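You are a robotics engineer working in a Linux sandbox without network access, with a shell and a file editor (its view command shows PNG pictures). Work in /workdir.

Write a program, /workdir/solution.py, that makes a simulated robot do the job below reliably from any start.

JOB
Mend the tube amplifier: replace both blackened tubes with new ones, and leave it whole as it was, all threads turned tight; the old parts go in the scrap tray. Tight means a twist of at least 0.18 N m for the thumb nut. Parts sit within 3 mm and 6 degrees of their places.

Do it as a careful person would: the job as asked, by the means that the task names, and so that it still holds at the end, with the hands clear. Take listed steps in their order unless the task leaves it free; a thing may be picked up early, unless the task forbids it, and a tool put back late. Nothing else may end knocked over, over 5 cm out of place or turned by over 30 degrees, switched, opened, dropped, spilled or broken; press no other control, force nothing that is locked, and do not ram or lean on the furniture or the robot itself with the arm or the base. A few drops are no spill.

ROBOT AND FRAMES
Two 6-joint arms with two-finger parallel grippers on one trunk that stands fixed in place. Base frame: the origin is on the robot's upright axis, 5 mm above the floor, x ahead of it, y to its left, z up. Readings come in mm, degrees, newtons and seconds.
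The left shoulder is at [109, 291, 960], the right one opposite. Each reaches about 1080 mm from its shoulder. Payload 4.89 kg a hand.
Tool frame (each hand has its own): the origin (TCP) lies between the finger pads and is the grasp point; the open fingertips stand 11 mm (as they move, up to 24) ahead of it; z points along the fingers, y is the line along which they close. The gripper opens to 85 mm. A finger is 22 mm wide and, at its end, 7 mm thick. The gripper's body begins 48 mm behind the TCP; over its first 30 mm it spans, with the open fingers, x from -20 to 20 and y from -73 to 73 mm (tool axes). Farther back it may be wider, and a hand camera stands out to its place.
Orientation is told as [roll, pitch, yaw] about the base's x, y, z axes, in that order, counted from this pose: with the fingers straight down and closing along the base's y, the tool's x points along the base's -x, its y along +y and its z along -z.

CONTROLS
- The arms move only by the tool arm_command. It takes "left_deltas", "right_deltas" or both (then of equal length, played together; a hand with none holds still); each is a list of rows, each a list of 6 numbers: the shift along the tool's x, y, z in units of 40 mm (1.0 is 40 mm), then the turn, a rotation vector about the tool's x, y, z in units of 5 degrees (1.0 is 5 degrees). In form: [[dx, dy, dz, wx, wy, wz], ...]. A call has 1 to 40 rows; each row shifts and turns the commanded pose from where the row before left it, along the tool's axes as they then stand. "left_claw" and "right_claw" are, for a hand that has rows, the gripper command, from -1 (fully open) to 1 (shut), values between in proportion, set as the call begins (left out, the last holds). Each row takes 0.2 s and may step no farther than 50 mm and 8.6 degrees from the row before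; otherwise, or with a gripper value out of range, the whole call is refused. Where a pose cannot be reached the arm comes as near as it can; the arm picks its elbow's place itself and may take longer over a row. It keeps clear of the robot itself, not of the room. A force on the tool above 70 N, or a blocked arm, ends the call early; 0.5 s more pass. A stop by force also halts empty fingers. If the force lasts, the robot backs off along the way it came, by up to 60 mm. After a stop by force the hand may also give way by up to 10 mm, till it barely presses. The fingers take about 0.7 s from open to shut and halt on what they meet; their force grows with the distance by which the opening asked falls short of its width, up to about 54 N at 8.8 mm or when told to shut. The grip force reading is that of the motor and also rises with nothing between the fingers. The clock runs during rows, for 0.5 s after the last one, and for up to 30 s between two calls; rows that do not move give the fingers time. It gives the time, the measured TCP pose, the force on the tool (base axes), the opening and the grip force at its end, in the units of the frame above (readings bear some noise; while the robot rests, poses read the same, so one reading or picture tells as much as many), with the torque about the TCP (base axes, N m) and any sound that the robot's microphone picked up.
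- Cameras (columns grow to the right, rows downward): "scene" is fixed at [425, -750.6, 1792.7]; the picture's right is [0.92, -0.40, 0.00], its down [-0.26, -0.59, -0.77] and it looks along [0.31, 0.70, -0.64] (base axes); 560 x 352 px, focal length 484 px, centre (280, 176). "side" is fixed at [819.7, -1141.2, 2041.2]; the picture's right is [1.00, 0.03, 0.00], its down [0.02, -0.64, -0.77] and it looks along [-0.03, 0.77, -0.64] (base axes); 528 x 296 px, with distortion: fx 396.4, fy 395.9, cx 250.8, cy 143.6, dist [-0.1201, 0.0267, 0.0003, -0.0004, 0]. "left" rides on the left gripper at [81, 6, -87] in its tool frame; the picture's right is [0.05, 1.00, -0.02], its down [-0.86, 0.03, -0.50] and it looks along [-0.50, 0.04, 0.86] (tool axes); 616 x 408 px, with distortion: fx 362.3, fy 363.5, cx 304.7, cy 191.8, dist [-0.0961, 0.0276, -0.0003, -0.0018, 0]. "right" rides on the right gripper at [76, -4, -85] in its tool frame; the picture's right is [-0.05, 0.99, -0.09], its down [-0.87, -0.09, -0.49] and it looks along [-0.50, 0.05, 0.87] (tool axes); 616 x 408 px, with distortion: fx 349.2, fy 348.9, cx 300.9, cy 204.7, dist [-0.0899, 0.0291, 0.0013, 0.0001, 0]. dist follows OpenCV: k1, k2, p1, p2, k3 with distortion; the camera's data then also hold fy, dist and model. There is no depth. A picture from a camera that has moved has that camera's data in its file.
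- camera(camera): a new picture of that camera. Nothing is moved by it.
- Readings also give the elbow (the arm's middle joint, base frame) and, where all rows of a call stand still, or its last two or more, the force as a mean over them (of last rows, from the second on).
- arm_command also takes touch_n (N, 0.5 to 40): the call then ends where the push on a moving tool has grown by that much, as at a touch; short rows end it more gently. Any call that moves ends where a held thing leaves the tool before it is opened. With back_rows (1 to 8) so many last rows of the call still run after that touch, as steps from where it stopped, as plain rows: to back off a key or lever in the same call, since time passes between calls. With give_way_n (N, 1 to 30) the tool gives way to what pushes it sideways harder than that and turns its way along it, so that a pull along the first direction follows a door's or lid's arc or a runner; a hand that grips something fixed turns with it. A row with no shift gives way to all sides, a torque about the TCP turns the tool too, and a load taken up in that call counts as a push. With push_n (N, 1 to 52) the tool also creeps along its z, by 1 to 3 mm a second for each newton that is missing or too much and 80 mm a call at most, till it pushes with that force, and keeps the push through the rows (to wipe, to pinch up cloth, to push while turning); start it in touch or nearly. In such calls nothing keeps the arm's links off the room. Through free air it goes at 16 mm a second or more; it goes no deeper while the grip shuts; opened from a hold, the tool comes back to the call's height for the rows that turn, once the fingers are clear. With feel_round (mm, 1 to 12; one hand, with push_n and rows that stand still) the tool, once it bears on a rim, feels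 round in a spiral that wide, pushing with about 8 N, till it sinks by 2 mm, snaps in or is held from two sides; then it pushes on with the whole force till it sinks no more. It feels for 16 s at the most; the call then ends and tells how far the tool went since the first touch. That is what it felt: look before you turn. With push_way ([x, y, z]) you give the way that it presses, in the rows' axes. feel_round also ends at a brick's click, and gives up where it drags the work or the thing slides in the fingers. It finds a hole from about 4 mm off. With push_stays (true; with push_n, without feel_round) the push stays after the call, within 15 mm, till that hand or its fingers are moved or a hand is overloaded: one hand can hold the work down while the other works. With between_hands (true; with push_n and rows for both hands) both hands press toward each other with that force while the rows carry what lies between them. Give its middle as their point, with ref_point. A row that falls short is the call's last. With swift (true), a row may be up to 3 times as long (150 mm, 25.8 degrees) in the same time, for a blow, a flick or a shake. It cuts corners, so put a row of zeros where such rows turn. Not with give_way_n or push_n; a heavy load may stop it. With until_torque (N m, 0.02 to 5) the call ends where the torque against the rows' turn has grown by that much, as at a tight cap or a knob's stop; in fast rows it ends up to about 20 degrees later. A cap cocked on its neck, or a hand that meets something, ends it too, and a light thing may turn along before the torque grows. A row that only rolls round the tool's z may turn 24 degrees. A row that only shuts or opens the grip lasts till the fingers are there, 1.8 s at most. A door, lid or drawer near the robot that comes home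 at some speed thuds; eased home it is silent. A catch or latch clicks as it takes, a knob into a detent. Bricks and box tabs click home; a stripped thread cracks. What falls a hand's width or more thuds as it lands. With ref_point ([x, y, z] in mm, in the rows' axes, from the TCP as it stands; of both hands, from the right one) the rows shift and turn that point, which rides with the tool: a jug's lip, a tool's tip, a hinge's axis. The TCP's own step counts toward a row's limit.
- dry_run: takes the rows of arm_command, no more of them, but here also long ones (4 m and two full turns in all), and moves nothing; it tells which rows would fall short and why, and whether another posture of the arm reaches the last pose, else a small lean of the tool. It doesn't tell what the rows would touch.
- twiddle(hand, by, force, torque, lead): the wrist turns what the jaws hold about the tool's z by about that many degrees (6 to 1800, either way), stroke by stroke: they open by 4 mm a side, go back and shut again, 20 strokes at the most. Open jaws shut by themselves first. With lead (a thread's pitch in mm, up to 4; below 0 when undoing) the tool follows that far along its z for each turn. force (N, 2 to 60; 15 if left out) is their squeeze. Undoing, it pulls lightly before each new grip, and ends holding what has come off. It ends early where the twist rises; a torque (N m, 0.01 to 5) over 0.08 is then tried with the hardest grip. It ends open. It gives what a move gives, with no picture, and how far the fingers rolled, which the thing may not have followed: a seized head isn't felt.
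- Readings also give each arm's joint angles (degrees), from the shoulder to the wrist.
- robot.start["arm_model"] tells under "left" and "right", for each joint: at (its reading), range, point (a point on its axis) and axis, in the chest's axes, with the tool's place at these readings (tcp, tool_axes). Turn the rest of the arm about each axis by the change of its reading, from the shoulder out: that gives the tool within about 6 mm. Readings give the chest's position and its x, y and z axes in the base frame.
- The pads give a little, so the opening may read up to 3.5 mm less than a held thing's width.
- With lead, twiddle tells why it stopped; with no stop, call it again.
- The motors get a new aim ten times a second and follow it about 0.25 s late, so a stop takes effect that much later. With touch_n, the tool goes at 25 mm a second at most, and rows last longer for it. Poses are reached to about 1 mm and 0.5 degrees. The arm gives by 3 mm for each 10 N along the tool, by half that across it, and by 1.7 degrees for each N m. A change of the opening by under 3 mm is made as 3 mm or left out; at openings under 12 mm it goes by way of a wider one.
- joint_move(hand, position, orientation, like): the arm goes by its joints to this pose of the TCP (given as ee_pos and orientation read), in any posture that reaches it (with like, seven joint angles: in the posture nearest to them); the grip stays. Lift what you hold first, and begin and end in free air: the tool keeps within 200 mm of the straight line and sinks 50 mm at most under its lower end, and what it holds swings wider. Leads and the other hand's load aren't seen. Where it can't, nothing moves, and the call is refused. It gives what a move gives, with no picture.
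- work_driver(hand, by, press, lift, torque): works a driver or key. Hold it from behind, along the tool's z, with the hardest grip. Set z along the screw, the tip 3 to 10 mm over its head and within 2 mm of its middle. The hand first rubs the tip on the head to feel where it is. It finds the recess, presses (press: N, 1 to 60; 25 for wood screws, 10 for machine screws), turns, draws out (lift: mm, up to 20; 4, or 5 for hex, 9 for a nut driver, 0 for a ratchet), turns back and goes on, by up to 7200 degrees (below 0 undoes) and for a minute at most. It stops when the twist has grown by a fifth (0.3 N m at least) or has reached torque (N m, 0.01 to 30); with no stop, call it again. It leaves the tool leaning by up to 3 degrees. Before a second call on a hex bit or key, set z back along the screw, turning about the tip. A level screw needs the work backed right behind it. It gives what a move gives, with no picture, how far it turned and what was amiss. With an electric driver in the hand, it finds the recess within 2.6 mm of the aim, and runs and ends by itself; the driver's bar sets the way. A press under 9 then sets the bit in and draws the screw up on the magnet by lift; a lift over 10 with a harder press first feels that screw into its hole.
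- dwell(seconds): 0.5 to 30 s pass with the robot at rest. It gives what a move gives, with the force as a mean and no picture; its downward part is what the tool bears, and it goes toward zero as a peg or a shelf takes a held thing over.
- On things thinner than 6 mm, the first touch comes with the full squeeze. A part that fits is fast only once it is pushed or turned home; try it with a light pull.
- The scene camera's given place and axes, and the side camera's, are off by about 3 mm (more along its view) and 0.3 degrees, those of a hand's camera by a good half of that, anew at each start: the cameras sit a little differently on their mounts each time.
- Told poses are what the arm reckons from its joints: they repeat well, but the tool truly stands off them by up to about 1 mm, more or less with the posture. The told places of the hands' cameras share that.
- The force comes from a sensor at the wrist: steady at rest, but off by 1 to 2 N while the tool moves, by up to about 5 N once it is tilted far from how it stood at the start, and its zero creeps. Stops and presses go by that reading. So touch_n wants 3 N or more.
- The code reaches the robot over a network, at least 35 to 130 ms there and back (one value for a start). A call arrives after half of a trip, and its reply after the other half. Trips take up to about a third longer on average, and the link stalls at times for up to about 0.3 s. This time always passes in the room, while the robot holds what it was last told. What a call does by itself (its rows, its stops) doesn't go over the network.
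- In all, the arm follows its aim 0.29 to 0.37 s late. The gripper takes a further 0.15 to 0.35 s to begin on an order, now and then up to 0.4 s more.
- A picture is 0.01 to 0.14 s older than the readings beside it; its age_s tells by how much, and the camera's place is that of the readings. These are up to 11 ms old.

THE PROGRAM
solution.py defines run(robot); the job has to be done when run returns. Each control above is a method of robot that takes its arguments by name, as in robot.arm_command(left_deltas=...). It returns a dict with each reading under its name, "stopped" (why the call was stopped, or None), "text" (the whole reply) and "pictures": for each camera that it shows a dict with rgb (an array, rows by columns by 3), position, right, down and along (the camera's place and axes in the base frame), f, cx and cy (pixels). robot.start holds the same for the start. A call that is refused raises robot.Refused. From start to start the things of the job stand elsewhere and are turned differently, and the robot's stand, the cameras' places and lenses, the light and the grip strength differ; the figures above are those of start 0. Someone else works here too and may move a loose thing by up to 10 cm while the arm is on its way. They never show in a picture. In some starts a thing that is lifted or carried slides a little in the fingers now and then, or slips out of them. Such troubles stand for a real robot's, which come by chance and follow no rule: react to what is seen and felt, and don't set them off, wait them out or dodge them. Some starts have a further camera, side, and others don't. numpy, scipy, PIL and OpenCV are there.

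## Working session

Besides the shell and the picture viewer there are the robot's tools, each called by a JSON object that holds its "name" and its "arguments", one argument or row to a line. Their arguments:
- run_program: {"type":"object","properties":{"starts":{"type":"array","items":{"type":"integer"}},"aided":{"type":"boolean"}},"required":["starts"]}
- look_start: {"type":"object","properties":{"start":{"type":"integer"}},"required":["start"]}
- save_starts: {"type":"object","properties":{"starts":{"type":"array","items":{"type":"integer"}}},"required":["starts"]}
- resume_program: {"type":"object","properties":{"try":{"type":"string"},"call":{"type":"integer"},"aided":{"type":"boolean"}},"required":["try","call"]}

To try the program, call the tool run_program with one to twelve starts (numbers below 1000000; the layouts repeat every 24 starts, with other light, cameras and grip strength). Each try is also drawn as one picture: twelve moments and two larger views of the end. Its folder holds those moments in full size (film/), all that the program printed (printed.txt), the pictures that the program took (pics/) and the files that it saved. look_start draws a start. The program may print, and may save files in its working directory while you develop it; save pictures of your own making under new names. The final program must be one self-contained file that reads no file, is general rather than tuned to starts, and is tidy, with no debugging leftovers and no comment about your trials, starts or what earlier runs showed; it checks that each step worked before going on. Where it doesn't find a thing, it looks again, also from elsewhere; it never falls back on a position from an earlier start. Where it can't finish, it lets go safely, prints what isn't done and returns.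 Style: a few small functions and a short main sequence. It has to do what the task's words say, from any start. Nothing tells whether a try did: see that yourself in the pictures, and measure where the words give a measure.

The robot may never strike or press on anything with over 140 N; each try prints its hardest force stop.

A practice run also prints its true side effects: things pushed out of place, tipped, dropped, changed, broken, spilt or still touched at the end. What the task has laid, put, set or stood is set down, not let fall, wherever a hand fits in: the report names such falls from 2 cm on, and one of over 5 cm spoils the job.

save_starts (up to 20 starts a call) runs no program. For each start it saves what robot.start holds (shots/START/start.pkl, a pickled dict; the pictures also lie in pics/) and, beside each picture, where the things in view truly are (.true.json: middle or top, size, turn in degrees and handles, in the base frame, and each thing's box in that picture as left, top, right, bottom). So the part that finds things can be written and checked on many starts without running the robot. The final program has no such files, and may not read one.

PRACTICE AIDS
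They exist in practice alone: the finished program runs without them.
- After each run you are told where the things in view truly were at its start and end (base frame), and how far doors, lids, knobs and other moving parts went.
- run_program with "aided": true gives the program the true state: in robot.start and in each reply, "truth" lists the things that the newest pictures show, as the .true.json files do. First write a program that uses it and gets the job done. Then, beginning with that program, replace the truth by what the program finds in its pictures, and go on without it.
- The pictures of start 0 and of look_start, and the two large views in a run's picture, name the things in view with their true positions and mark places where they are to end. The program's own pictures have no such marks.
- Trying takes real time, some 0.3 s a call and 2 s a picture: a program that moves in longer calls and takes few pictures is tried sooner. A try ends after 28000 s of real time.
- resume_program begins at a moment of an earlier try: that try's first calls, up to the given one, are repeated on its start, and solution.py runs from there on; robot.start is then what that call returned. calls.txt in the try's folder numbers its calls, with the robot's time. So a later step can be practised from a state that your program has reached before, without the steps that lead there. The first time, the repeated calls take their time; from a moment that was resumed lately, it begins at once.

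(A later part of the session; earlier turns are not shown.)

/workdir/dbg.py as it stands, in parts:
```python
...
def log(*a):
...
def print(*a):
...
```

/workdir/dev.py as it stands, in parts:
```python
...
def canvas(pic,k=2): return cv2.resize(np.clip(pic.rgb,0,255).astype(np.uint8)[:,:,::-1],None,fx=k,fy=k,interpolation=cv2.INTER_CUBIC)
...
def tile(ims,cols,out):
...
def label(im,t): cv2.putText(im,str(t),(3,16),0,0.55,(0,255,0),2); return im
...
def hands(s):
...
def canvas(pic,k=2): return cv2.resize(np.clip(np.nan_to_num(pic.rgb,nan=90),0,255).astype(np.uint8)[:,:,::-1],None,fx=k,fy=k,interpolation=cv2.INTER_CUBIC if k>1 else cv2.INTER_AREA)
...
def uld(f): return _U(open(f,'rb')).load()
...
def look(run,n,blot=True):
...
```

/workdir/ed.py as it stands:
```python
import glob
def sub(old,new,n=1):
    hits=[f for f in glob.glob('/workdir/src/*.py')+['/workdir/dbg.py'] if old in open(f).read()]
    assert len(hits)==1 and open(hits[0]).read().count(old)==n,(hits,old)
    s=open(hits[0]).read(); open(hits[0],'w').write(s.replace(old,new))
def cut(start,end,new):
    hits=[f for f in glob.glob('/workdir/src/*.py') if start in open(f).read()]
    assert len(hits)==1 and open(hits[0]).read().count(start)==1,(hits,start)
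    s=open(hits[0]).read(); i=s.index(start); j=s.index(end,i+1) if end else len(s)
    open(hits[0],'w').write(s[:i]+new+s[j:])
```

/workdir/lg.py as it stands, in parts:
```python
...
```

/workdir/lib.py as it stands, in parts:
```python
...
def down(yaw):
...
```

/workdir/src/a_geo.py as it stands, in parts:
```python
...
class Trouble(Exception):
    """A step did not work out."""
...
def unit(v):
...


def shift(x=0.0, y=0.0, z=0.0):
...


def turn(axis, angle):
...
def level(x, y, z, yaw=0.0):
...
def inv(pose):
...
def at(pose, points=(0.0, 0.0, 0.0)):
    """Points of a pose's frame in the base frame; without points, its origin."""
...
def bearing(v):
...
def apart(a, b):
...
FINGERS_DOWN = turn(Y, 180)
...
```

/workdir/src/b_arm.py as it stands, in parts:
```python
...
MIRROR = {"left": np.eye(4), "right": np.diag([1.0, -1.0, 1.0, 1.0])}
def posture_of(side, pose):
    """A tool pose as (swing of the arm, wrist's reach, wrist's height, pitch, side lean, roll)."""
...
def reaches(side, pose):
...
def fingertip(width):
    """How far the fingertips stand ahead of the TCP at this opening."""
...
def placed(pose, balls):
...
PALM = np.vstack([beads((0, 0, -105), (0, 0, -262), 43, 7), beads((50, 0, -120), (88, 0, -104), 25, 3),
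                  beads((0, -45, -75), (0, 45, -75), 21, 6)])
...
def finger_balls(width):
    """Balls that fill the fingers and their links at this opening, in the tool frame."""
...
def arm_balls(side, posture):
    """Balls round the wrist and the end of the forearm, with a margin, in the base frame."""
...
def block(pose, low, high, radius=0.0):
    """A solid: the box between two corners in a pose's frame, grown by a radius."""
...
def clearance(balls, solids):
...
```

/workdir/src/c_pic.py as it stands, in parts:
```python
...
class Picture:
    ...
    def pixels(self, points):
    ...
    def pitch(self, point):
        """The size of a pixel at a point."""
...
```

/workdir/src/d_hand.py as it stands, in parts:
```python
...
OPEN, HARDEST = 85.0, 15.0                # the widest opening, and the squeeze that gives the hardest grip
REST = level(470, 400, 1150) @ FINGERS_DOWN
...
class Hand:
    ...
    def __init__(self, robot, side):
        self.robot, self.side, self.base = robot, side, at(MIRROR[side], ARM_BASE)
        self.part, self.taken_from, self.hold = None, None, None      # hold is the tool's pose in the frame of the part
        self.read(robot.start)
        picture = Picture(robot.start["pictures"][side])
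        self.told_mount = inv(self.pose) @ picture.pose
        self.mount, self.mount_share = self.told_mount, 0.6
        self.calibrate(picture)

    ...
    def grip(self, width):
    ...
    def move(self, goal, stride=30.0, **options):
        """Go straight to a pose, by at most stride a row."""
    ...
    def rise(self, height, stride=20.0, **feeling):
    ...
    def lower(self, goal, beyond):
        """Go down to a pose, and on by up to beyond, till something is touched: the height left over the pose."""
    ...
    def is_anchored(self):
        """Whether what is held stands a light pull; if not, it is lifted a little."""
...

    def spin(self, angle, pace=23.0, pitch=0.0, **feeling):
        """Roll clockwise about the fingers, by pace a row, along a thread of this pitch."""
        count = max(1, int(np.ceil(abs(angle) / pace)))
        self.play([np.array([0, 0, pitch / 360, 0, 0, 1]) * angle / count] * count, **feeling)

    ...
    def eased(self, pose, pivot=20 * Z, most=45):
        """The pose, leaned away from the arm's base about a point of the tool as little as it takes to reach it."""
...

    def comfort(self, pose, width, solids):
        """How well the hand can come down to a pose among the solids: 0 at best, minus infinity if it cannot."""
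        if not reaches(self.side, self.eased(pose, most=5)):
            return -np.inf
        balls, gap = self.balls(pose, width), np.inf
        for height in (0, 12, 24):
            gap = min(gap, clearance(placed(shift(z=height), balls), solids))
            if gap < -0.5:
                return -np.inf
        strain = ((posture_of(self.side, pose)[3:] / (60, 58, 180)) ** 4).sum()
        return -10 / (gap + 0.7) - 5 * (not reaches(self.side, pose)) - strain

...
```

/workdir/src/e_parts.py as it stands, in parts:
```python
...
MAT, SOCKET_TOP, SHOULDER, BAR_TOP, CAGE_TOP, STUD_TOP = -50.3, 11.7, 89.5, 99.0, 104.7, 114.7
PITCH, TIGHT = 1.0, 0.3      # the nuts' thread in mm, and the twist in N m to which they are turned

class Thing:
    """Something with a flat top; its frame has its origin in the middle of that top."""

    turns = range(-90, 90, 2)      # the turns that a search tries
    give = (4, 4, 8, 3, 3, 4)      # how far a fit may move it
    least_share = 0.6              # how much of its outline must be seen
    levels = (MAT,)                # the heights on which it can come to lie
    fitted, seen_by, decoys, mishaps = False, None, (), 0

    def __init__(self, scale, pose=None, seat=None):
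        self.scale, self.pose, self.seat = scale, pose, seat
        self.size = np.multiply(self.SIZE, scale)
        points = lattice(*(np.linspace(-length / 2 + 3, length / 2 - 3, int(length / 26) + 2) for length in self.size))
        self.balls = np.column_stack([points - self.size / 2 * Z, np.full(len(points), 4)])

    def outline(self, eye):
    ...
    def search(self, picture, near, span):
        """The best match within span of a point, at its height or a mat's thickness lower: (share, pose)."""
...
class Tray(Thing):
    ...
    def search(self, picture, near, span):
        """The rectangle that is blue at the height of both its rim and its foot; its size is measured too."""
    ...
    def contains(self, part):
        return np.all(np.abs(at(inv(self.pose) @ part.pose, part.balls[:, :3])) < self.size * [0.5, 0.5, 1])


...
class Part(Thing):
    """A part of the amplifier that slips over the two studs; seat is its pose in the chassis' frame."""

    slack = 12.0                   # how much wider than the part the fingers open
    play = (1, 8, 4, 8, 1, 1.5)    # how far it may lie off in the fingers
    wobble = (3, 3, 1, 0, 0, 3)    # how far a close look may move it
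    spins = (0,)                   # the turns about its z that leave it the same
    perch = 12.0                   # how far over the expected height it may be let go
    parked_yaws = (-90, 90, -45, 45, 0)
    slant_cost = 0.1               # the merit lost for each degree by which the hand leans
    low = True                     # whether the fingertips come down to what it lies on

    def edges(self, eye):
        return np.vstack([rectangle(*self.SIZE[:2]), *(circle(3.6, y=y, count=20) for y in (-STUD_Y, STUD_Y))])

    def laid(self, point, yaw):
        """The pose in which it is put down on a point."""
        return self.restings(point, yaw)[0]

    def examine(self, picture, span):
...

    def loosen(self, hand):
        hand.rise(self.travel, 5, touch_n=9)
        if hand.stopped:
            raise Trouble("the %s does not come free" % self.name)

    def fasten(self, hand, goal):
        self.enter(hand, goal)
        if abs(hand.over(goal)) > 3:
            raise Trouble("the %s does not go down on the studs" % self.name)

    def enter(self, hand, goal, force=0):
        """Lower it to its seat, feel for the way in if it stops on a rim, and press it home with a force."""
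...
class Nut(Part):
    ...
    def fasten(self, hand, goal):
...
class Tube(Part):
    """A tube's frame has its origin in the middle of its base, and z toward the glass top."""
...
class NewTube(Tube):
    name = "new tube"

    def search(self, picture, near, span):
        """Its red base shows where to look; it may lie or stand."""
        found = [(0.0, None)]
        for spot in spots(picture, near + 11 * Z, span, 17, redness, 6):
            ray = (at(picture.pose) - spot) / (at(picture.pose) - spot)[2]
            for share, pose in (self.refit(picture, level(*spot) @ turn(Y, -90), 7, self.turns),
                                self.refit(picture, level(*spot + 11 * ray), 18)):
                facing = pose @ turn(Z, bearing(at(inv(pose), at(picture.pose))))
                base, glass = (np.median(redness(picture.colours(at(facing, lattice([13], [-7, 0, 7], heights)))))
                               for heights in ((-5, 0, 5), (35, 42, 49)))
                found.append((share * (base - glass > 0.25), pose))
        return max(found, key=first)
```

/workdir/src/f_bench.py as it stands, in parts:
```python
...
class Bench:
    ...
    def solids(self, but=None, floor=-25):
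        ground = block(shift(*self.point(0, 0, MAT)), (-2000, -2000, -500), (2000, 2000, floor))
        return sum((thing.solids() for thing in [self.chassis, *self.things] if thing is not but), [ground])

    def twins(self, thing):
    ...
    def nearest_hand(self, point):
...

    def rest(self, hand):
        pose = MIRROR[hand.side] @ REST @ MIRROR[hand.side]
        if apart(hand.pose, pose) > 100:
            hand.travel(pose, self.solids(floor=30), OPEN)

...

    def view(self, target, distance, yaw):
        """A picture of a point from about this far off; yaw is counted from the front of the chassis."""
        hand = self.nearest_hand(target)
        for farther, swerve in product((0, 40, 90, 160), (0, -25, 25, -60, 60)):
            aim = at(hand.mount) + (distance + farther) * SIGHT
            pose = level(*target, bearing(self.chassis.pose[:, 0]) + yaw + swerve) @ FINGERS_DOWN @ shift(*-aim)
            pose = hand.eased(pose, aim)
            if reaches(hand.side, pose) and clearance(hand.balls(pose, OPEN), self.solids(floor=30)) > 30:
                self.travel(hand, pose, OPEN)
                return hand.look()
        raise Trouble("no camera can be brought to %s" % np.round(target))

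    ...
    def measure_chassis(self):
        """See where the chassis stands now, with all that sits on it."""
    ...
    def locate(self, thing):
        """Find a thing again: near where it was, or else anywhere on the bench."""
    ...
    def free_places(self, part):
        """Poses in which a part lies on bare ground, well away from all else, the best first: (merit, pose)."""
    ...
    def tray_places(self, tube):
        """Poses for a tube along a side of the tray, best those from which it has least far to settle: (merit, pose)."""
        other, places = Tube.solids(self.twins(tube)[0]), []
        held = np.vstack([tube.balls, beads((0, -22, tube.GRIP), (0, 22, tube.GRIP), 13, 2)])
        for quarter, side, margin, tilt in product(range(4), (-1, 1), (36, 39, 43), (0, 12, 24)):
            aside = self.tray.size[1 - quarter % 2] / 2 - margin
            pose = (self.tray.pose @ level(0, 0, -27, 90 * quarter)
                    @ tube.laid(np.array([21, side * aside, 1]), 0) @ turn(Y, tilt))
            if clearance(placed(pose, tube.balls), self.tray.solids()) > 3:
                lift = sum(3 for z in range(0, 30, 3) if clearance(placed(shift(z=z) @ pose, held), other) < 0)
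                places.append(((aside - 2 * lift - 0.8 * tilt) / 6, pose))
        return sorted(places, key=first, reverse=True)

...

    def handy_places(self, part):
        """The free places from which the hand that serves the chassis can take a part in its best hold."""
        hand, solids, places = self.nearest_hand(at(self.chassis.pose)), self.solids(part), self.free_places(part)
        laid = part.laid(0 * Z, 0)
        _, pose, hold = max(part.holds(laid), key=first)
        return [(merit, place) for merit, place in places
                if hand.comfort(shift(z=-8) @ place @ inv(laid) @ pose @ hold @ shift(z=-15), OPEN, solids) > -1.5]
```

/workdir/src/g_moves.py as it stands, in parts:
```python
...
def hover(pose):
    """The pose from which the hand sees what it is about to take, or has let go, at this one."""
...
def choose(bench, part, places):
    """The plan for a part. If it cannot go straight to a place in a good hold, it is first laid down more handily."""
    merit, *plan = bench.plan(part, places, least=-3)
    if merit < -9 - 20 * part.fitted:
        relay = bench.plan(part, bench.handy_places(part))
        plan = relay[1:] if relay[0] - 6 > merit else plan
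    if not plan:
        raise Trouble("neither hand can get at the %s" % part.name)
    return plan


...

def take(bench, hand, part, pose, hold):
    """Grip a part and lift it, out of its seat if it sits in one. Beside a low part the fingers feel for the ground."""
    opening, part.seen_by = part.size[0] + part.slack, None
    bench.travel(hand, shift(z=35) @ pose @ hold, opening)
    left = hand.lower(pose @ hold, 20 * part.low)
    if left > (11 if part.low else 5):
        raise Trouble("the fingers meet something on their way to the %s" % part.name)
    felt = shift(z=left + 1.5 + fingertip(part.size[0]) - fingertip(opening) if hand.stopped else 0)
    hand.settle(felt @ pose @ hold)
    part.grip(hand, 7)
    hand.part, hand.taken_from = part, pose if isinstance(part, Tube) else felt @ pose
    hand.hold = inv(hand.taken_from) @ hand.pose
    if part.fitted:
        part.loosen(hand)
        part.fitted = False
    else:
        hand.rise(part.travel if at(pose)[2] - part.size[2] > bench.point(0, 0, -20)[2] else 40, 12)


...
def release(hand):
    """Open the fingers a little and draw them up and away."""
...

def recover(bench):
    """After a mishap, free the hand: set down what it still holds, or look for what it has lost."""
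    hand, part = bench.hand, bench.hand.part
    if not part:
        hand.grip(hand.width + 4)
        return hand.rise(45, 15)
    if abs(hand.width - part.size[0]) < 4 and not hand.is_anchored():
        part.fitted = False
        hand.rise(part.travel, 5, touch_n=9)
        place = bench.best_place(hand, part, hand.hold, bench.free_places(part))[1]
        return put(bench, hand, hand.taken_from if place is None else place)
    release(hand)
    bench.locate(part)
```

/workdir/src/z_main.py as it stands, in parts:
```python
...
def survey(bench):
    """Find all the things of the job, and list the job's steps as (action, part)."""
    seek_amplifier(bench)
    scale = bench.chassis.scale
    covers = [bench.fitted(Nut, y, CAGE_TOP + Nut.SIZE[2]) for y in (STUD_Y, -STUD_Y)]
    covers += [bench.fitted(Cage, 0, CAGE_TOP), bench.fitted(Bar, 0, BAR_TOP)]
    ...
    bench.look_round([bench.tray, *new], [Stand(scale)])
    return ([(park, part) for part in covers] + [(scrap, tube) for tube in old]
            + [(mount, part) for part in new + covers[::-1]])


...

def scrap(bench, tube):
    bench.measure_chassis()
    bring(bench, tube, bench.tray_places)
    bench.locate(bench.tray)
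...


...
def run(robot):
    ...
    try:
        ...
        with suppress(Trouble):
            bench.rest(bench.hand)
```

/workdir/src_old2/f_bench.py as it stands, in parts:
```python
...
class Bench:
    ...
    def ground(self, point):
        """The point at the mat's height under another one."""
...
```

```bash
cd /workdir && grep -n -E "new tube|STEP|##" runs/024_start35/log.txt | cut -c1-170 | sed -n 1,60p
```

```text
25:    spot new tube 0.86 [ 840.3 -237.5  756.9] y-84.6 z[-0.08  1.    0.01] cpu0.9
26:    spot new tube 0.65 [837.2 -93.8 760. ] y-176.2 z[1.   0.06 0.  ] cpu0.9
30:==== STEP 0 park thumb nut call 16 t 44.1
82:==== STEP 1 park thumb nut call 59 t 141.6
133:==== STEP 2 park cage call 101 t 236.0
154:==== STEP 3 park retainer bar call 115 t 269.8
178:==== STEP 4 scrap blackened tube call 132 t 301.3
214:==== STEP 5 scrap blackened tube call 157 t 351.8
251:==== STEP 6 mount new tube call 183 t 409.9
260:    plan new tube -5.0 right slant 55 take [-17.1  31.7 -77. ] put [55.  -1.5 -1.1] at [876.  105.2 818.1] y-153.7 z[0. 0. 1.] cpu0.6
264:    refit new tube 0.80 [ 843.4 -238.2  754.1] y-85.0 z[-0.07  1.    0.02] cpu0.1
265:    plan new tube -5.0 right slant 55 take [-17.3  31.1 -76.4] put [55.  -1.5 -1.1] at [876.  105.2 818.1] y-153.7 z[0. 0. 1.] cpu0.6
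268:## Trying anew, as the fingers meet something on their way to the new tube
279:    plan new tube -5.0 right slant 55 take [-17.3  31.1 -76.4] put [55.  -1.5 -1.1] at [876.1 105.3 817.9] y-153.7 z[0. 0. 1.] cpu0.6
283:    refit new tube 0.79 [ 843.4 -238.5  753.8] y-85.5 z[-0.06  1.    0.03] cpu0.1
284:    plan new tube -4.9 right slant 55 take [-17.1  30.3 -76.5] put [55.  -1.5 -1.1] at [876.1 105.3 817.9] y-153.7 z[0. 0. 1.] cpu0.6
287:## Trying anew, as the fingers meet something on their way to the new tube
301:    spot new tube 0.86 [ 843.3 -241.9  759.5] y95.0 z[-0.07  1.   -0.04] cpu2.2
302:    plan new tube -5.3 left slant 55 take [ 18.9 -32.6 122.5] put [43.1 38.2 33.4] at [876.  105.3 818.1] y-153.7 z[0. 0. 1.] cpu0.6
306:    refit new tube 0.80 [ 843.8 -238.7  755.2] y97.7 z[-0.07  1.   -0.01] cpu0.1
307:    plan new tube -5.4 right slant 55 take [-18.1  32.6 -75.6] put [55.  -1.5 -1. ] at [876.  105.3 818.1] y-153.7 z[0. 0. 1.] cpu0.6
311:    refit new tube 0.79 [ 843.6 -238.5  753.7] y-88.5 z[-0.06  1.    0.02] cpu0.1
312:    plan new tube -5.4 right slant 55 take [-17.5  31.2 -76.2] put [55.  -1.5 -1. ] at [876.  105.3 818.1] y-153.7 z[0. 0. 1.] cpu0.6
315:## Trying anew, as the fingers meet something on their way to the new tube
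329:    spot new tube 0.91 [ 843.2 -241.9  759.2] y93.0 z[-0.07  1.   -0.04] cpu2.2
330:    plan new tube -5.5 left slant 65 take [ 22.6 -18.3 121.8] put [53.7 44.4 27.2] at [875.9 105.2 818.2] y-153.7 z[0. 0. 1.] cpu0.4
334:    refit new tube 0.81 [ 844.1 -238.9  754.3] y67.5 z[-0.07  1.   -0.  ] cpu0.1
335:    plan new tube -5.8 right slant 55 take [-17.7  32.2 -76.1] put [55.  -1.5 -1.1] at [875.9 105.2 818.2] y-153.7 z[0. 0. 1.] cpu0.4
339:    refit new tube 0.82 [ 843.2 -238.6  753.7] y-84.3 z[-0.07  1.    0.02] cpu0.1
340:    plan new tube -5.7 right slant 55 take [-17.2  30.9 -76.6] put [55.  -1.5 -1.1] at [875.9 105.2 818.2] y-153.7 z[0. 0. 1.] cpu0.3
343:## Trying anew, as the fingers meet something on their way to the new tube
357:    spot new tube 0.74 [ 843.1 -235.9  756.2] y-85.0 z[-0.07  1.    0.05] cpu2.1
360:    spot new tube 0.91 [ 843.5 -242.   759.2] y95.1 z[-0.07  1.   -0.03] cpu2.3
361:    plan new tube -6.1 left slant 55 take [ 18.6 -32.1 122.4] put [43.1 38.2 33.4] at [876.1 105.1 818. ] y-153.8 z[0. 0. 1.] cpu0.4
365:    refit new tube 0.78 [ 843.7 -238.8  755.6] y-90.4 z[-0.07  1.    0.01] cpu0.1
366:    plan new tube -6.8 left slant 55 take [ 17.6 -30.4 122. ] put [43.1 38.2 33.4] at [876.1 105.1 818. ] y-153.8 z[0. 0. 1.] cpu0.5
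369:## Trying anew, as the fingers meet something on their way to the new tube
382:    spot new tube 0.73 [ 842.9 -235.   757.2] y-84.9 z[-0.07  1.    0.06] cpu2.1
385:    spot new tube 0.87 [ 843.6 -242.   759.1] y95.1 z[-0.07  1.   -0.03] cpu2.1
386:    plan new tube -5.4 left slant 55 take [ 18.7 -32.1 122.6] put [43.1 38.2 33.4] at [876.  105.3 818. ] y-153.7 z[0. 0. 1.] cpu0.2
390:    refit new tube 0.80 [ 843.7 -239.   755.7] y99.6 z[-0.07  1.   -0.  ] cpu0.1
391:    plan new tube -6.4 left slant 55 take [ 17.9 -30.9 122.1] put [43.1 38.2 33.4] at [876.  105.3 818. ] y-153.7 z[0. 0. 1.] cpu0.3
394:## Trying anew, as the fingers meet something on their way to the new tube
407:    spot new tube 0.75 [ 840.8 -237.6  757.8] y-83.8 z[-0.11  0.99  0.06] cpu2.2
410:    spot new tube 0.74 [ 843.1 -235.3  756.3] y-85.0 z[-0.07  1.    0.05] cpu2.0
413:    spot new tube 0.86 [ 843.6 -241.5  758.9] y95.1 z[-0.07  1.   -0.02] cpu2.2
414:    plan new tube -6.3 left slant 65 take [ 22.2 -17.5 121.9] put [53.7 44.4 27.2] at [875.9 105.1 817.9] y-153.8 z[0. 0. 1.] cpu0.2
418:    refit new tube 0.81 [ 844.1 -238.9  754.7] y101.9 z[-0.07  1.   -0.  ] cpu0.1
419:    plan new tube -6.6 left slant 65 take [ 21.5 -16.7 121.4] put [53.7 44.4 27.2] at [875.9 105.1 817.9] y-153.8 z[0. 0. 1.] cpu0.3
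449:    refit new tube 0.81 [875.8 106.4 818.6] y-159.8 z[-0.01 -0.    1.  ] cpu0.5
450:==== STEP 7 mount new tube call 316 t 783.1
458:    plan new tube () cpu0.1
459:    plan new tube -8.9 right slant 75 take [-14.7  -2.4   9. ] put [ -1.9  14.9 -82.6] at [ 771.8 -309.8  763.4] y-93.7 z[0.07 1.   0.  ] cpu0.3
463:    refit new tube 0.38 [817.5 -93.7 759.2] y-2.4 z[ 1.   -0.04 -0.07] cpu0.1
466:    spot new tube 0.56 [810.6 -92.5 810. ] y-102.2 z[-0.18 -0.98 -0.03] cpu2.0
469:    spot new tube 0.83 [838.8 -92.5 769. ] y0.0 z[-0.02  0.    1.  ] cpu2.0
470:    plan new tube -1.7 left slant 30 take [29.7  9.  15.2] put [  1.8 -29.9 -86.3] at [872.8  56.2 818. ] y86.3 z[0. 0. 1.] cpu0.4
474:    refit new tube 0.76 [838.4 -92.9 769.7] y-6.0 z[ 0.02 -0.    1.  ] cpu0.2
475:    plan new tube -1.7 left slant 30 take [27.  10.3 19.5] put [  1.8 -29.9 -86.3] at [872.8  56.2 818. ] y86.3 z[0. 0. 1.] cpu0.4
502:    refit new tube 0.68 [872.7  54.1 818.2] y86.3 z[0.01 0.01 1.  ] cpu0.1
```

```bash
cd /workdir && ./lg.py 024_start39 135 197 | grep -v -E "measure_chassis|refit chassis|view/" | cut -c1-190 | grep -E "plan|put|check|refit|spot|lower|release|STEP" ; grep -E " camera " runs/024_start39/log.txt | awk '$1>150 && $1<198' | tr '\n' ';'
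```

```text
 refit retainer bar 0.74 [888.5 359.9 908.2] y-25.3 
 plan retainer bar -3.9 left slant 28 take [11.5 25.7 65.] put [20.2 -19.9 -42.8] at [1055.6 564. 764.7] y-115.2 
137 lower/call l 11 {touch_n: 4} -> [884.3 349.2 926.8] [0. -27.7 64.6] F [-0.3 1.5 -0.3] w 34.3 g 0.1
 check_hold True 0.99 part in tool [-0.4 -0. 20.3] y-90.1 z[-0.47 -0. -0.88]
146 lower/call l 28 {touch_n: 4} -> [1046.8 568.1 782.] [0. -28.6 -25.4] F [-1. -0.6 0.4] w 22.0 g 40.4 STOP15 
 refit retainer bar 0.91 [1056.4 563.2 763.5] y-115.5 z[-0. 0. 1.]
==== STEP 4 scrap blackened tube call 150 t 330.4
 plan blackened tube -5.2 left slant 60 take [22.2 57.3 64.1] put [-19.3 -23.5 48.7] at [743.6 28.5 775.4] y-137.1 z[0.73 0.68 0.]
 refit blackened tube 0.77 [877.6 337.2 828.3] y-19.2 z[0.01 0.05 1.]
 plan blackened tube -5.2 left slant 60 take [22.2 57.3 64.1] put [-19.3 -23.5 48.7] at [743.6 28.5 775.4] y-137.1 z[0.73 0.68 0.]
158 lower/call l 11 {touch_n: 4} -> [871.3 325.1 877.] [-0.1 -60.1 64.9] F [-0.1 2.5 -0.8] w 38.1 g 0.2
 check_hold True 0.86 part in tool [35.4 0.1 35.5] y0.0 z[-0.84 -0.01 -0.54]
165 lower/call l 28 {touch_n: 4} -> [779.2 61.6 784.3] [0.2 32.2 43.2] F [0.8 0.3 2.4] w 29.0 g 40.4 STOP16 
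 refit blackened tube 0.88 [746.5 25.2 770.5] y-116.4 z[0.73 0.69 0.01]
 spot scrap tray 1.00 [763.6 35.9 786.1] y42.1 
==== STEP 5 scrap blackened tube call 171 t 370.3
 plan blackened tube -3.9 left slant 30 take [22.5 20.4 40.1] put [30. -20.9 148.3] at [790.4 31.8 775.5] y-47.9 z[-0.61 0.68 0.41]
 refit blackened tube 0.75 [900.4 384.4 828.7] y-27.2 z[0.02 0.02 1.]
 plan blackened tube -3.9 left slant 30 take [22.5 20.4 40.1] put [30. -20.9 148.3] at [790.4 31.8 775.5] y-47.9 z[-0.61 0.68 0.41]
179 lower/call l 11 {touch_n: 4} -> [895. 379.3 882.3] [0.2 -30.3 44.4] F [-0.4 1.6 -1.2] w 38.1 g 0.1
 check_hold True 0.81 part in tool [21.7 -0. 47.9] y0.2 z[-0.47 -0. -0.88]
189 lower/call l 27 {touch_n: 4} -> [758.6 66.2 820.3] [-0.1 38. 132.2] F [-2.1 0. 0.5] w 29.7 g 40.7 STOP7 
 refit blackened tube 0.56 [784.4 36.2 794.8] y-48.4 z[-0.6 0.69 0.41]
 spot scrap tray 1.00 [763.3 35.9 786.2] y42.0 
==== STEP 6 mount new tube call 195 t 410.5
152 scrap/measure_chassis/view/look camera left;154 scrap/measure_chassis/view/look camera left;156 scrap/approach/sight/look camera left;163 scrap/put/check_hold/look camera left;169 scrap/put/sight/look camera left;171 scrap/locate/view/look camera left;173 scrap/measure_chassis/view/look camera left;175 scrap/measure_chassis/view/look camera left;177 scrap/approach/sight/look camera left;187 scrap/put/check_hold/look camera left;193 scrap/put/sight/look camera left;195 scrap/locate/view/look camera left;197 mount/measure_chassis/view/look camera left;
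```

```bash
cd /workdir && python - <<'E'
from dev import *
ims=[]
for n in (171,187,193,195):
    p,st=look('024_start39',n,False); tray=[t for t in st['things'] if isinstance(t,Tray)][0]
    k=300/(2*95/p.pitch(at(tray.pose))); im=canvas(p,k)
    ims.append(label(cv2.getRectSubPix(im,(300,300),tuple(map(float,p.pixels(at(tray.pose))*k))),n))
tile(ims,4,'v/a.png'); print(tray.size)
E
```

```text
[120.27 102.37  32.  ]
```

View /workdir/v/a.png

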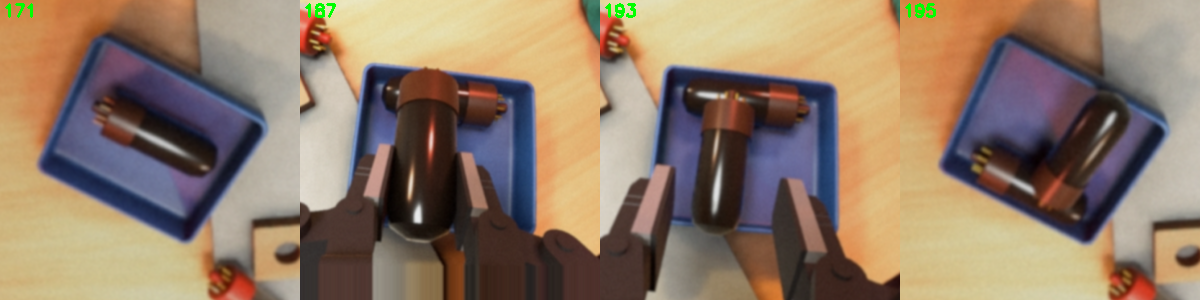

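```bash
cd /workdir
for r in 33 39 34 12; do echo == $r; grep -E "STEP 1[01]|##" runs/024_start$r/log.txt | cut -c1-120; python - <<E
import re
o=''
for l in open('runs/024_start$r/log.txt'):
    if 'tighten/spin' in l: o+=' %.2f'%float(re.search(r' T \[.*?, .*?, (.*?)\]',l)[1])
    elif 'fasten/spin' in l: o+=' |S'+('!' if 'stopped' in l else '')
    elif 'STEP 11' in l: o+='\n'
print(o.replace('0.','.'))
E
done
```

```text
== 33
## Trying anew, as the fingers have missed the retainer bar
==== STEP 10 mount thumb nut call 361 t 760.3
==== STEP 11 mount thumb nut call 509 t 979.7
## done to step 11
 |S |S |S |S |S! .01 .01 .01 .00 .00 .00 .00 .02 .01 .01 .02 .02 .01 .00 .02 .00 .01 .00 .02 .01 .02 .02 .04 .07 .07 .10 .08 .09 .08 .07 |S! .00 .00 .00 .01 .01 .00 .01 .01 .00 .00 .01 .00 .01 .01 .00 .00 .01 .00 .00 -.01 .01 .00 .01 .00 .01 .01 .01 .01 .01 .01 |S |S! .16 .12 .04 -.04 .07 .10 .10 .14 .16 .18 .18 .22 .16 .20 .13 .30 .25 .35 .36 .36
 |S |S |S |S |S |S! .01 .01 .01 .01 .00 .00 .00 .01 .01 .01 .02 .01 .02 .01 .01 .01 .00 .01 .02 .01 .02 .01 .01 .00 .01 .00 .00 .00 .00 .01 |S! .00 .00 .00 .00 -.01 .01 .00 .01 .01 .00 .00 .00 -.02 -.01 .02 .02 .03 .03 .02 .03 .03 .04 .04 .05 .05 .03 .05 .07 .08 .07 |S! -.01 .01 .02 .01 .02 .02 .02 .01 .02 .01 .02 .00 .01 .01 .02 .01 .01 .02 .02 .01 .03 .02 .02 .03 .02 .04 .08 .08 .11 .11 |S! .41 .46 .50
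== 39
==== STEP 10 mount thumb nut call 322 t 687.5
==== STEP 11 mount thumb nut call 439 t 871.3
## done to step 11
 |S |S |S |S |S |S! .02 .00 .02 .02 .02 .01 .02 .01 .00 .03 .02 .02 .02 .02 .02 .02 .03 .02 .03 .02 .03 .03 .03 .06 .03 .03 .04 .03 .05 .03 |S! .14 .21 .30 .23 .12 .10 .14 .13 .15 .16 .09 -.03 .18 .19 .19 .21 .15 .25 .25 .25 .30 .31 .29 .35 .33 .38
 |S |S |S |S |S! .01 .03 .01 .03 .04 .02 -.01 .02 .02 .07 .04 .05 .08 .07 .04 .04 .06 .07 .05 .08 .08 .09 .09 .09 .09 .09 .10 .08 .10 .12 |S! .02 .03 .02 .02 .05 .05 .04 .02 .03 .03 .02 .03 .01 .04 .02 .03 .03 .03 .02 .02 .04 .05 .03 .05 .04 .05 .05 .05 .05 .06 |S! .03 .04 .04 .05 .05 .03 .05 .03 .03 .03 .01 .03 .01 .01 .03 .04 .03 .04 .04 .03 .04 .03 .03 .02 .04 .04 .03 .02 .01 .03 |S! .46 .07 .08 .08 .11 .13 .17 .10 .20 .20 .16 .20 .24 .28 .29 .28 .28 .37 .27 .39 .33 .25 .18 .14 .05 .32 .39 .43
== 34
==== STEP 10 mount thumb nut call 341 t 740.8
==== STEP 11 mount thumb nut call 414 t 889.4
## done to step 11
 |S |S |S |S |S |S! .04 .03 .03 .02 .03 .06 .15 .06 .07 .14 .21 .28 .24 .30 .44 .54 .60
 |S |S |S |S |S |S! .02 .01 .02 .01 .01 .01 .01 .01 .03 .01 .01 .01 .02 .02 .02 .02 .01 .02 .01 .02 .01 .02 .02 .02 .03 .01 .02 .02 .02 .02 |S! .02 .02 .03 .02 .01 .03 .03 .03 .04 .02 .05 .11 .15 .20 .22 .21 .28 .30 .35 .32 .40
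== 12
==== STEP 10 mount thumb nut call 294 t 628.0
==== STEP 11 mount thumb nut call 351 t 749.9
## done to step 11
 |S |S |S |S |S! .25 .16 .39 .32 .46
 |S |S |S |S! -.03 -.02 -.03 .00 -.02 -.03 -.03 -.01 -.01 -.03 -.01 -.03 -.01 -.01 -.01 -.03 .00 .01 -.01 -.03 -.01 -.01 -.02 -.02 -.03 -.02 -.01 -.03 .00 -.03 |S! -.02 -.03 -.01 -.02 .00 -.02 -.03 -.01 -.01 -.01 .01 -.02 -.01 -.02 -.02 -.03 .00 -.01 .01 .01 .02 .02 .03 .02 .02 .03 .04 .06 .09 .11 |S! .47 .49 .71
```

```bash
cd /workdir && grep -E "tighten/spin|fasten/spin|tighten/regrip" runs/024_start39/log.txt | tail -32 | sed -E 's/^([0-9]+) [0-9.]+ [a-z_\/]+ l/\1/; s/ +/ /g' | cut -c1-150; ls runs/024_start39 | grep -v -E "look_|state_"; tail -c 1500 runs/024_start39/printed.txt
```

```text
588 1 -> [912.3 414.7 937. ] [ 0. -0.5 -51.3] F [-0.1 0.8 0.8] T [-0.29, -0.02, 0.03] w 26.2 g 42.0 
592 40 {'until_torque': 0.1} -> [912.1 414.4 937.1] [-0.4 0.1 85. ] F [-0.2 1.3 1. ] T [-0.23, -0.07, -0.04] w 24.8 g 16.1 stopped in row 12 (left han
593 1 W34.9 -> [912.1 414.4 937.1] [-0.4 0.1 85.3] F [-1.2 1. 0.6] T [-0.14, -0.16, -0.01] w 35.3 g 0.1 
594 1 -> [912.1 414.3 937.1] [-0.5 -0.3 68.6] F [-0.9 0.4 -0.1] T [-0.06, -0.14, 0.01] w 35.3 g 0.0 
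596 1 -> [912.1 414.6 937.1] [-0.4 -0.2 65.4] F [ 0.1 1.5 -0.1] T [-0.12, -0.05, 0.46] w 26.9 g 41.7 
597 1 -> [912.1 414.6 937. ] [-0.4 -0.2 60.7] F [-0.3 0.1 0.8] T [-0.08, 0.0, 0.07] w 26.9 g 42.2 
598 1 -> [912.1 414.6 937. ] [-0.4 -0.1 56.7] F [-1. 1.6 1.6] T [-0.28, -0.1, 0.08] w 26.9 g 42.0 
599 1 -> [912.1 414.7 936.9] [-0.4 0. 52.5] F [0.6 0.7 0.6] T [-0.03, -0.06, 0.08] w 26.9 g 41.6 
600 1 -> [912.1 414.7 936.9] [-0.4 -0.1 48.9] F [-0.1 1.5 0. ] T [0.09, 0.01, 0.11] w 26.9 g 41.2 
601 1 -> [912.1 414.7 936.9] [-0.3 -0.1 44.7] F [0.2 1.4 0.6] T [0.09, -0.01, 0.13] w 26.9 g 41.4 
602 1 -> [912.1 414.7 936.9] [-0.3 -0.1 40.7] F [-1.2 0. 0.2] T [-0.25, -0.3, 0.17] w 26.9 g 42.0 
603 1 -> [912.1 414.7 936.9] [-0.3 -0.1 36.8] F [0.6 0.2 0.7] T [0.21, -0.05, 0.1] w 26.9 g 41.8 
604 1 -> [912.1 414.7 936.9] [-0.2 -0.1 33. ] F [-0.9 1.7 0.4] T [0.03, 0.11, 0.2] w 26.9 g 41.2 
605 1 -> [912.1 414.7 936.8] [-0.2 -0.2 29. ] F [-0.5 -0.2 0.7] T [-0.37, -0.2, 0.2] w 26.9 g 41.9 
606 1 -> [912.1 414.7 936.8] [-0.1 -0.2 25. ] F [ 0.5 -0.1 0.2] T [0.15, -0.08, 0.16] w 26.9 g 41.6 
607 1 -> [912.1 414.6 936.8] [-0.1 -0.3 21.1] F [-0.9 0.6 0.5] T [0.35, -0.01, 0.2] w 26.9 g 41.4 
608 1 -> [912.1 414.6 936.8] [-0.1 -0.3 17.3] F [-1.9 1.8 1.1] T [-0.39, -0.15, 0.24] w 26.9 g 42.0 
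609 1 -> [912. 414.7 936.8] [-0.1 -0.4 13.2] F [-1.1 0.4 0.5] T [-0.42, -0.11, 0.28] w 26.9 g 42.2 
610 1 -> [912. 414.6 936.7] [-0.1 -0.3 9.2] F [-0.6 1.3 0.6] T [0.18, -0.07, 0.29] w 26.9 g 41.9 
611 1 -> [911.9 414.7 936.7] [ 0. -0.3 5.2] F [-0.7 -0.6 0.5] T [-0.13, -0.12, 0.28] w 26.9 g 42.0 
612 1 -> [911.9 414.7 936.7] [ 0. -0.3 1.2] F [-2.2 -0.4 1. ] T [-0.31, -0.19, 0.28] w 26.9 g 41.9 
613 1 -> [911.9 414.7 936.7] [ 0. -0.3 -2.8] F [-0.2 1.9 0.4] T [0.08, -0.13, 0.37] w 26.9 g 41.9 
614 1 -> [912. 414.7 936.7] [ 0. -0.3 -6.9] F [-1.1 0.7 0.3] T [0.21, -0.24, 0.27] w 26.9 g 42.2 
615 1 -> [912. 414.7 936.7] [ 0. -0.3 -10.6] F [-1.5 0.1 1. ] T [-0.28, -0.07, 0.39] w 26.9 g 41.7 
616 1 -> [912. 414.7 936.7] [ 0. -0.3 -14.6] F [-1.1 0.2 0.3] T [-0.03, -0.12, 0.33] w 26.9 g 41.8 
617 1 -> [912.1 414.8 936.7] [ 0. -0.2 -19. ] F [-1.3 0.7 0.3] T [-0.04, -0.14, 0.25] w 26.9 g 41.7 
618 1 -> [912. 414.8 936.7] [ 0. -0.2 -23. ] F [-1.1 0.5 0.2] T [-0.14, -0.13, 0.18] w 26.2 g 42.1 
619 1 -> [912.6 414.5 936.7] [ 0. -0.3 -26.9] F [2.2 0. 0.1] T [-0.01, -0.09, 0.14] w 25.9 g 41.5 
620 1 -> [913.3 413.8 936.8] [ 0.1 -0.5 -31.2] F [ 3.4 -0.3 0.5] T [-0.14, -0.17, 0.05] w 25.2 g 41.4 
621 1 -> [913.7 413.4 936.8] [ 0.1 -0.7 -34.6] F [ 3.5 -0.7 0. ] T [-0.16, -0.2, 0.32] w 24.8 g 41.2 
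622 1 -> [913.4 413.4 936.9] [ 0.3 -0.8 -38.8] F [ 6.1 -1. 0.3] T [-0.26, -0.07, 0.39] w 24.8 g 41.8 
623 1 -> [913.4 413.3 936.9] [ 0.2 -0.7 -42.7] F [ 3.4 -3.5 0.3] T [-0.13, -0.35, 0.43] w 24.8 g 41.9 
calls.txt
film
film.png
log.txt
pics
printed.txt
solution.py
truth.pkl
[627 1125s] done to step 11
```

```bash
cd /workdir && rm -rf src_old3 && cp -r src src_old3
cat > e30.py <<'E'
from ed import *
sub("PITCH, TIGHT = 1.0, 0.3 ","PITCH, TIGHT = 1.0, 0.35")
# hand
sub("""        self.part, self.taken_from, self.hold = None, None, None      # hold is the tool's pose in the frame of the part
""","""        self.part, self.taken_from, self.hold = None, None, None      # hold is the tool's pose in the frame of the part
        self.tare, self.bracing = 0.0, False      # the upward force of the empty hand; whether it holds the chassis down
""")
sub('''    def spin(self, angle,''','''    def is_laden(self):
        """Whether more hangs on the hand than any one part weighs."""
        return self.force[2] < self.tare - 11

    def lift(self, height):
        """Lift what is held and tell whether it came freely; if it did not, go back down."""
        start = self.pose
        self.rise(height, 5, touch_n=9)
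        if self.stopped or self.is_laden():
            self.move(start, 3)
            return False
        return True

    def spin(self, angle,''')
sub('''    def comfort(self, pose, width, solids):''','''    def solids(self, pose, width):
        balls = np.vstack([placed(pose, np.vstack([PALM, finger_balls(width)[::4] + [0, 0, 0, 3]])),
                           arm_balls(self.side, posture_of(self.side, pose))])
        return [block(shift(*ball[:3]), 0 * Z, 0 * Z, 1.2 * ball[3]) for ball in balls]

    def comfort(self, pose, width, solids):''')
# parts
sub("fitted, seen_by, decoys, mishaps = False, None, (), 0","fitted, seen_by, decoys, tries, mishaps = False, None, (), 0, 0")
sub("""        return np.all(np.abs(at(inv(self.pose) @ part.pose, part.balls[:, :3])) < self.size * [0.5, 0.5, 1])""",
"""        points = at(inv(self.pose) @ part.pose, part.balls[:, :3])
        return np.all(np.abs(points[:, :2]) < self.size[:2] / 2) and points[:, 2].mean() < 3""")
sub("""    slant_cost = 0.1               # the merit lost for each degree by which the hand leans
""","""    slant_cost = 0.1               # the merit lost for each degree by which the hand leans
    bearable = -29                 # the merit of a plan under which the part is rather laid down on the way
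""")
sub("""        hand.rise(self.travel, 5, touch_n=9)
        if hand.stopped:
            raise Trouble("the %s does not come free" % self.name)""","""        if not hand.lift(self.travel):
            raise Trouble("the %s does not come free" % self.name)""")
cut('''    def loosen(self, hand):
        """A brisk pull''','''    def fasten(self, hand, goal):
        for force''','''    def pull(self, hand, way, stride, **options):
        self.grip(hand, HARDEST)
        start = hand.pose
        hand.rise(way, stride, **options)
        if hand.is_laden():
            hand.move(start, 3)
            raise Trouble("the tube does not leave its socket")

    def loosen(self, hand):
        """If it still sits fast, a brisk pull frees the tube before the chassis can follow it."""
        if hand.is_anchored():
            self.pull(hand, 70, 80, swift=True)
        else:
            super().loosen(hand)

''')
sub('''    name = "new tube"
''','''    name, bearable = "new tube", -9
''')
# bench
sub("""        return sum((thing.solids() for thing in [self.chassis, *self.things] if thing is not but), [ground])
""","""        bodies = [thing.solids() for thing in [self.chassis, *self.things] if thing is not but]
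        return sum(bodies + [hand.solids(hand.pose, 0) for hand in self.hands if hand.bracing], [ground])
""")
cut("    def rest(self, hand):","    def view(self",'''    def other(self, hand):
        return self.hands[hand is self.hands[0]]

    def rest(self, hand):
        pose = MIRROR[hand.side] @ REST @ MIRROR[hand.side]
        if hand.bracing:
            hand.rise(40, 5)
            hand.bracing = False
        if apart(hand.pose, pose) > 100:
            hand.travel(pose, self.solids(floor=30))

    def withdraw(self):
        self.rest(self.hand)
        self.rest(self.other(self.hand))

    def travel(self, hand, goal, width=None):
        """Take a hand to a pose, with the other one out of the way unless it holds the chassis."""
        if not self.other(hand).bracing:
            self.rest(self.other(hand))
        self.hand = hand
        hand.travel(hand.eased(goal), self.solids(hand.part, floor=30), width)

''')
sub("""        other, places = Tube.solids(self.twins(tube)[0]), []
""","""        twin, places = self.twins(tube)[0], []
""")
sub("""                lift = sum(3 for z in range(0, 30, 3) if clearance(placed(shift(z=z) @ pose, held), other) < 0)
                places.append(((aside - 2 * lift - 0.8 * tilt) / 6, pose))""",
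"""                lift = sum(3 for z in range(0, 30, 3) if clearance(placed(shift(z=z) @ pose, held), Tube.solids(twin)) < 0)
                crosswise = abs(pose[:2, 1] @ twin.pose[:2, 2])
                places.append(((aside - 2 * lift - 0.8 * tilt) / 6 - 15 * crosswise, pose))""")
sub('''    def handy_places(self, part):''','''    def plan_pull(self, tube):
        """How to pull a tube while the other hand presses on the deck: (merit, hand, its pose, hold, the other's pose)."""
        hand, solids, opening = self.nearest_hand(at(tube.pose)), self.solids(tube), tube.size[0] + tube.slack
        helper, around, presses, plans = self.other(hand), self.solids(floor=40), [], [(-np.inf,) * 5]
        for x, y in product((-32, -45, -56, 32), (0, -26, 26, -50)):
            point = self.point(x, tube.seat[1, 3] / tube.scale + y, 0)
            for swerve, tilt, roll in product((0, -20, 20), (0, 15, 30, 45, 55), (0, -150, 150)):
                pose = (level(*point + (1 + 11 * np.sin(np.radians(tilt))) * Z, bearing(point - helper.base) + swerve)
                        @ turn(Y, -tilt) @ turn(Z, roll) @ FINGERS_DOWN @ shift(z=-fingertip(0)))
                if reaches(helper.side, pose):
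                    presses.append((helper.comfort(shift(z=4) @ pose, 0, around) - np.hypot(x, y) / 8 - tilt / 30, pose))
        pulls = [(hand.comfort(pose @ hold, opening, solids) + 3 * (pose @ hold)[:3, 2] @ unit(helper.base - at(pose)),
                  pose, hold) for pose in (tube.pose @ turn(Z, spin) for spin in tube.spins)
                 for hold in (tube.hold(slant, 32) for slant in (20, 30, 45))]
        for merit, pose, hold in sorted(pulls, key=first, reverse=True)[:8]:
            body = hand.solids(pose @ hold, opening)
            plans += [(merit + worth, hand, pose, hold, press) for worth, press in sorted(presses, key=first)[-40:]
                      if clearance(helper.balls(press, 0), body) > 6]
        return max(plans, key=first)

    def handy_places(self, part):''')
# moves
sub("if merit < -9 - 20 * part.fitted:","if merit < part.bearable - 4 * part.tries:")
sub('''def take(bench, hand, part, pose, hold):
    """Grip a part and lift it, out of its seat if it sits in one. Beside a low part the fingers feel for the ground."""''',
'''def grasp(bench, hand, part, pose, hold):
    """Come down on a part and grip it. Beside a low part the fingers feel for the ground."""''')
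sub("""    part.grip(hand, 7)
""","""    hand.tare = hand.force[2]
    part.grip(hand, 7)
""")
sub("""    hand.hold = inv(hand.taken_from) @ hand.pose
    if part.fitted:""",'''    hand.hold = inv(hand.taken_from) @ hand.pose


def take(bench, hand, part, pose, hold):
    """Grip a part and lift it, out of its seat if it sits in one."""
    grasp(bench, hand, part, pose, hold)
    if part.fitted:''')
sub("""    if abs(hand.width - part.size[0]) < 4 and not hand.is_anchored():
        part.fitted = False
        hand.rise(part.travel, 5, touch_n=9)
""","""    if abs(hand.width - part.size[0]) < 4 and not hand.is_anchored() and hand.lift(part.travel):
        part.fitted = False
""")
# main
sub("""    return ([(park, part) for part in covers] + [(scrap, tube) for tube in old]
""","""    for tube in new:
        bench.locate(tube)
    return ([(park, part) for part in covers] + [(action, tube) for tube in old for action in (unplug, scrap)]
""")
sub('''def scrap(bench, tube):
    bench.measure_chassis()
''','''def unplug(bench, tube):
    """If the other hand can hold the chassis down, pull a tube out and stand it back in its socket loosely."""
    bench.measure_chassis()
    merit, hand, pose, hold, press = bench.plan_pull(tube)
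    if tube.fitted and merit > -np.inf:
        helper = bench.other(hand)
        helper.grip(0)
        bench.travel(helper, shift(z=30) @ press)
        if abs(helper.lower(press, 10)) > 7:
            raise Trouble("the fingers do not find the deck")
        helper.bracing = True
        helper.press(48)
        grasp(bench, hand, tube, pose, hold)
        tube.pull(hand, 26, 2)
        tube.enter(hand, pose @ hand.hold)
        release(hand)
        tube.pose = bench.chassis.pose @ tube.seat
        bench.withdraw()
    return True


def scrap(bench, tube):
    for twin in bench.twins(tube):
        if not twin.fitted:
            bench.locate(twin)
    bench.measure_chassis()
''')
sub("""                recover(bench)
                mishap = False""","""                recover(bench)
                bench.withdraw()
                mishap = False""")
sub("""            bench.rest(bench.hand)""","""            bench.withdraw()""")
E
python e30.py && cat > t31.py <<'E'
from dev import *
import time
seen_=set()
for f in sorted(glob.glob('runs/0[12]*/state_0.pkl'),reverse=True):
    s=int(f.split('start')[1].split('/')[0])
    if s in seen_ or (sys.argv[1:] and str(s) not in sys.argv[1:]): continue
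    seen_.add(s)
    try: B,steps,_,_=uld(f)
    except Exception as e: print(f,e); continue
    for h in B.hands: h.bracing=False
    P=[p for a,p in steps]; old=list(dict.fromkeys(p for p in P if isinstance(p,OldTube)))
    for p in P[:4]:
        pl=choose(B,p,B.free_places(p)); p.pose=pl[3]; p.fitted=False
    o=f'{s} {at(B.chassis.pose)[:2].astype(int)} y{bearing(B.chassis.pose[:,0]):.0f}'
    for t in old:
        t0=time.time(); m,h,pose,hold,press=B.plan_pull(t); C=inv(B.chassis.pose)
        if m==-np.inf: o+=' | NONE'
        else:
            hp=B.other(h); o+=f' | {m:.1f} a{np.degrees(np.arccos(-hold[2,2])):.0f} az{bearing(-(C@pose@hold)[:,2]):.0f} P{at(C@press,[0,0,24])[:2].round().astype(int)} {posture_of(hp.side,press)[3:].astype(int)} {time.time()-t0:.0f}s'
            # routes
            for H in B.hands: H.follow=(lambda H: lambda poses,width=None: (setattr(H,'pose',poses[-1]),setattr(H,'width',width or H.width)))(H); H.pose=MIRROR[H.side]@REST@MIRROR[H.side]; H.width=85
            try:
                hp.width=0; B.travel(hp,shift(z=30)@press); hp.pose=press; hp.bracing=True; B.travel(h,shift(z=35)@pose@hold,37)
                h.pose=hover(pose@hold); B.rest(h); hp.pose=shift(z=40)@press; hp.bracing=False; B.rest(hp)
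            except Trouble as e: o+=' !'+str(e)[-10:]; hp.bracing=False
        t.fitted=False
    print(o,flush=True)
E
timeout 570 python t31.py
```

```text
40 [847 155] y-3 | -7.7 a20 az80 P[-33 -27] [ 39 -23 -26] 1s | -8.8 a20 az-70 P[-33  27] [44 10 10] 1s
39 [887 360] y-25 | -8.8 a20 az100 P[-33 -53] [ 40 -22 -24] 1s | -15.7 a20 az-70 P[-57 -25] [ 54  -7 144] 0s
35 [873  80] y-4 | -7.7 a20 az90 P[-31 -25] [ 39 -24 -26] 1s | -8.0 a45 az90 P[-31  25] [44 10 10] 1s
34 [908 262] y-13 | -7.7 a20 az80 P[-32 -26] [43 10 11] 1s | -10.0 a20 az-70 P[-32   0] [43 10 11] 1s
33 [768 251] y2 | -7.8 a20 az80 P[-32 -26] [ 39 -23 -26] 1s | -8.9 a20 az-70 P[-32  26] [44 10 10] 1s
12 [763 324] y1 | -7.7 a20 az80 P[-33 -26] [ 39 -23 -25] 1s | -8.9 a20 az-70 P[-33  26] [43 10 10] 1s
4 [870 169] y15 | -8.0 a20 az80 P[-33 -27] [ 39 -23 -25] 1s | -8.6 a20 az-70 P[-33  27] [ 39 -23 -25] 1s
2 [854  85] y-23 | -7.6 a20 az90 P[-31 -25] [44 10 10] 1s | -7.6 a45 az90 P[-31  25] [44 10 10] 1s
14 [828 337] y-16 | -7.7 a20 az80 P[-33 -26] [43 10 10] 1s | -10.1 a20 az-70 P[-33   0] [43 10 11] 1s
13 [509 737] y45 | NONE | NONE
5 [758 244] y1 | -7.7 a20 az80 P[-32 -26] [ 39 -24 -26] 1s | -8.9 a20 az-70 P[-32  26] [44 10 10] 1s
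0 [843 257] y16 | -7.9 a20 az80 P[-32 -26] [ 39 -23 -25] 1s | -8.7 a20 az-70 P[-32  26] [43 10 10] 1s
9 [818 255] y2 | -7.8 a20 az80 P[-32 -26] [ 39 -23 -25] 1s | -8.8 a20 az-70 P[-32  26] [43 10 10] 1s
16 [847 154] y-3 | -7.7 a20 az80 P[-33 -27] [ 39 -23 -26] 1s | -8.8 a20 az-70 P[-33  27] [44 10 10] 1s
15 [887 360] y-25 | -8.8 a20 az100 P[-33 -54] [ 40 -22 -24] 1s | -15.7 a20 az-70 P[-58 -25] [ 54  -7 144] 0s
11 [873  80] y-4 | -7.7 a20 az90 P[-31 -25] [ 39 -24 -26] 1s | -8.0 a45 az90 P[-31  25] [44 10 10] 1s
10 [907 262] y-13 | -7.7 a20 az80 P[-32 -26] [43 10 11] 1s | -10.0 a20 az-70 P[-32   0] [43 10 11] 1s
1 [770 391] y-13 | -7.5 a20 az90 P[-31 -25] [43 10 11] 1s | -8.8 a45 az90 P[-31   0] [43 10 11] 1s
6 [705 427] y11 | -7.8 a20 az80 P[-32 -26] [ 39 -22 -25] 1s | -8.8 a20 az-70 P[-32  26] [43 10 11] 1s
19 [738 362] y27 | -7.9 a20 az90 P[-31 -26] [ 39 -23 -25] 1s | -8.7 a20 az-70 P[-31  26] [43 10 10] 1s
```

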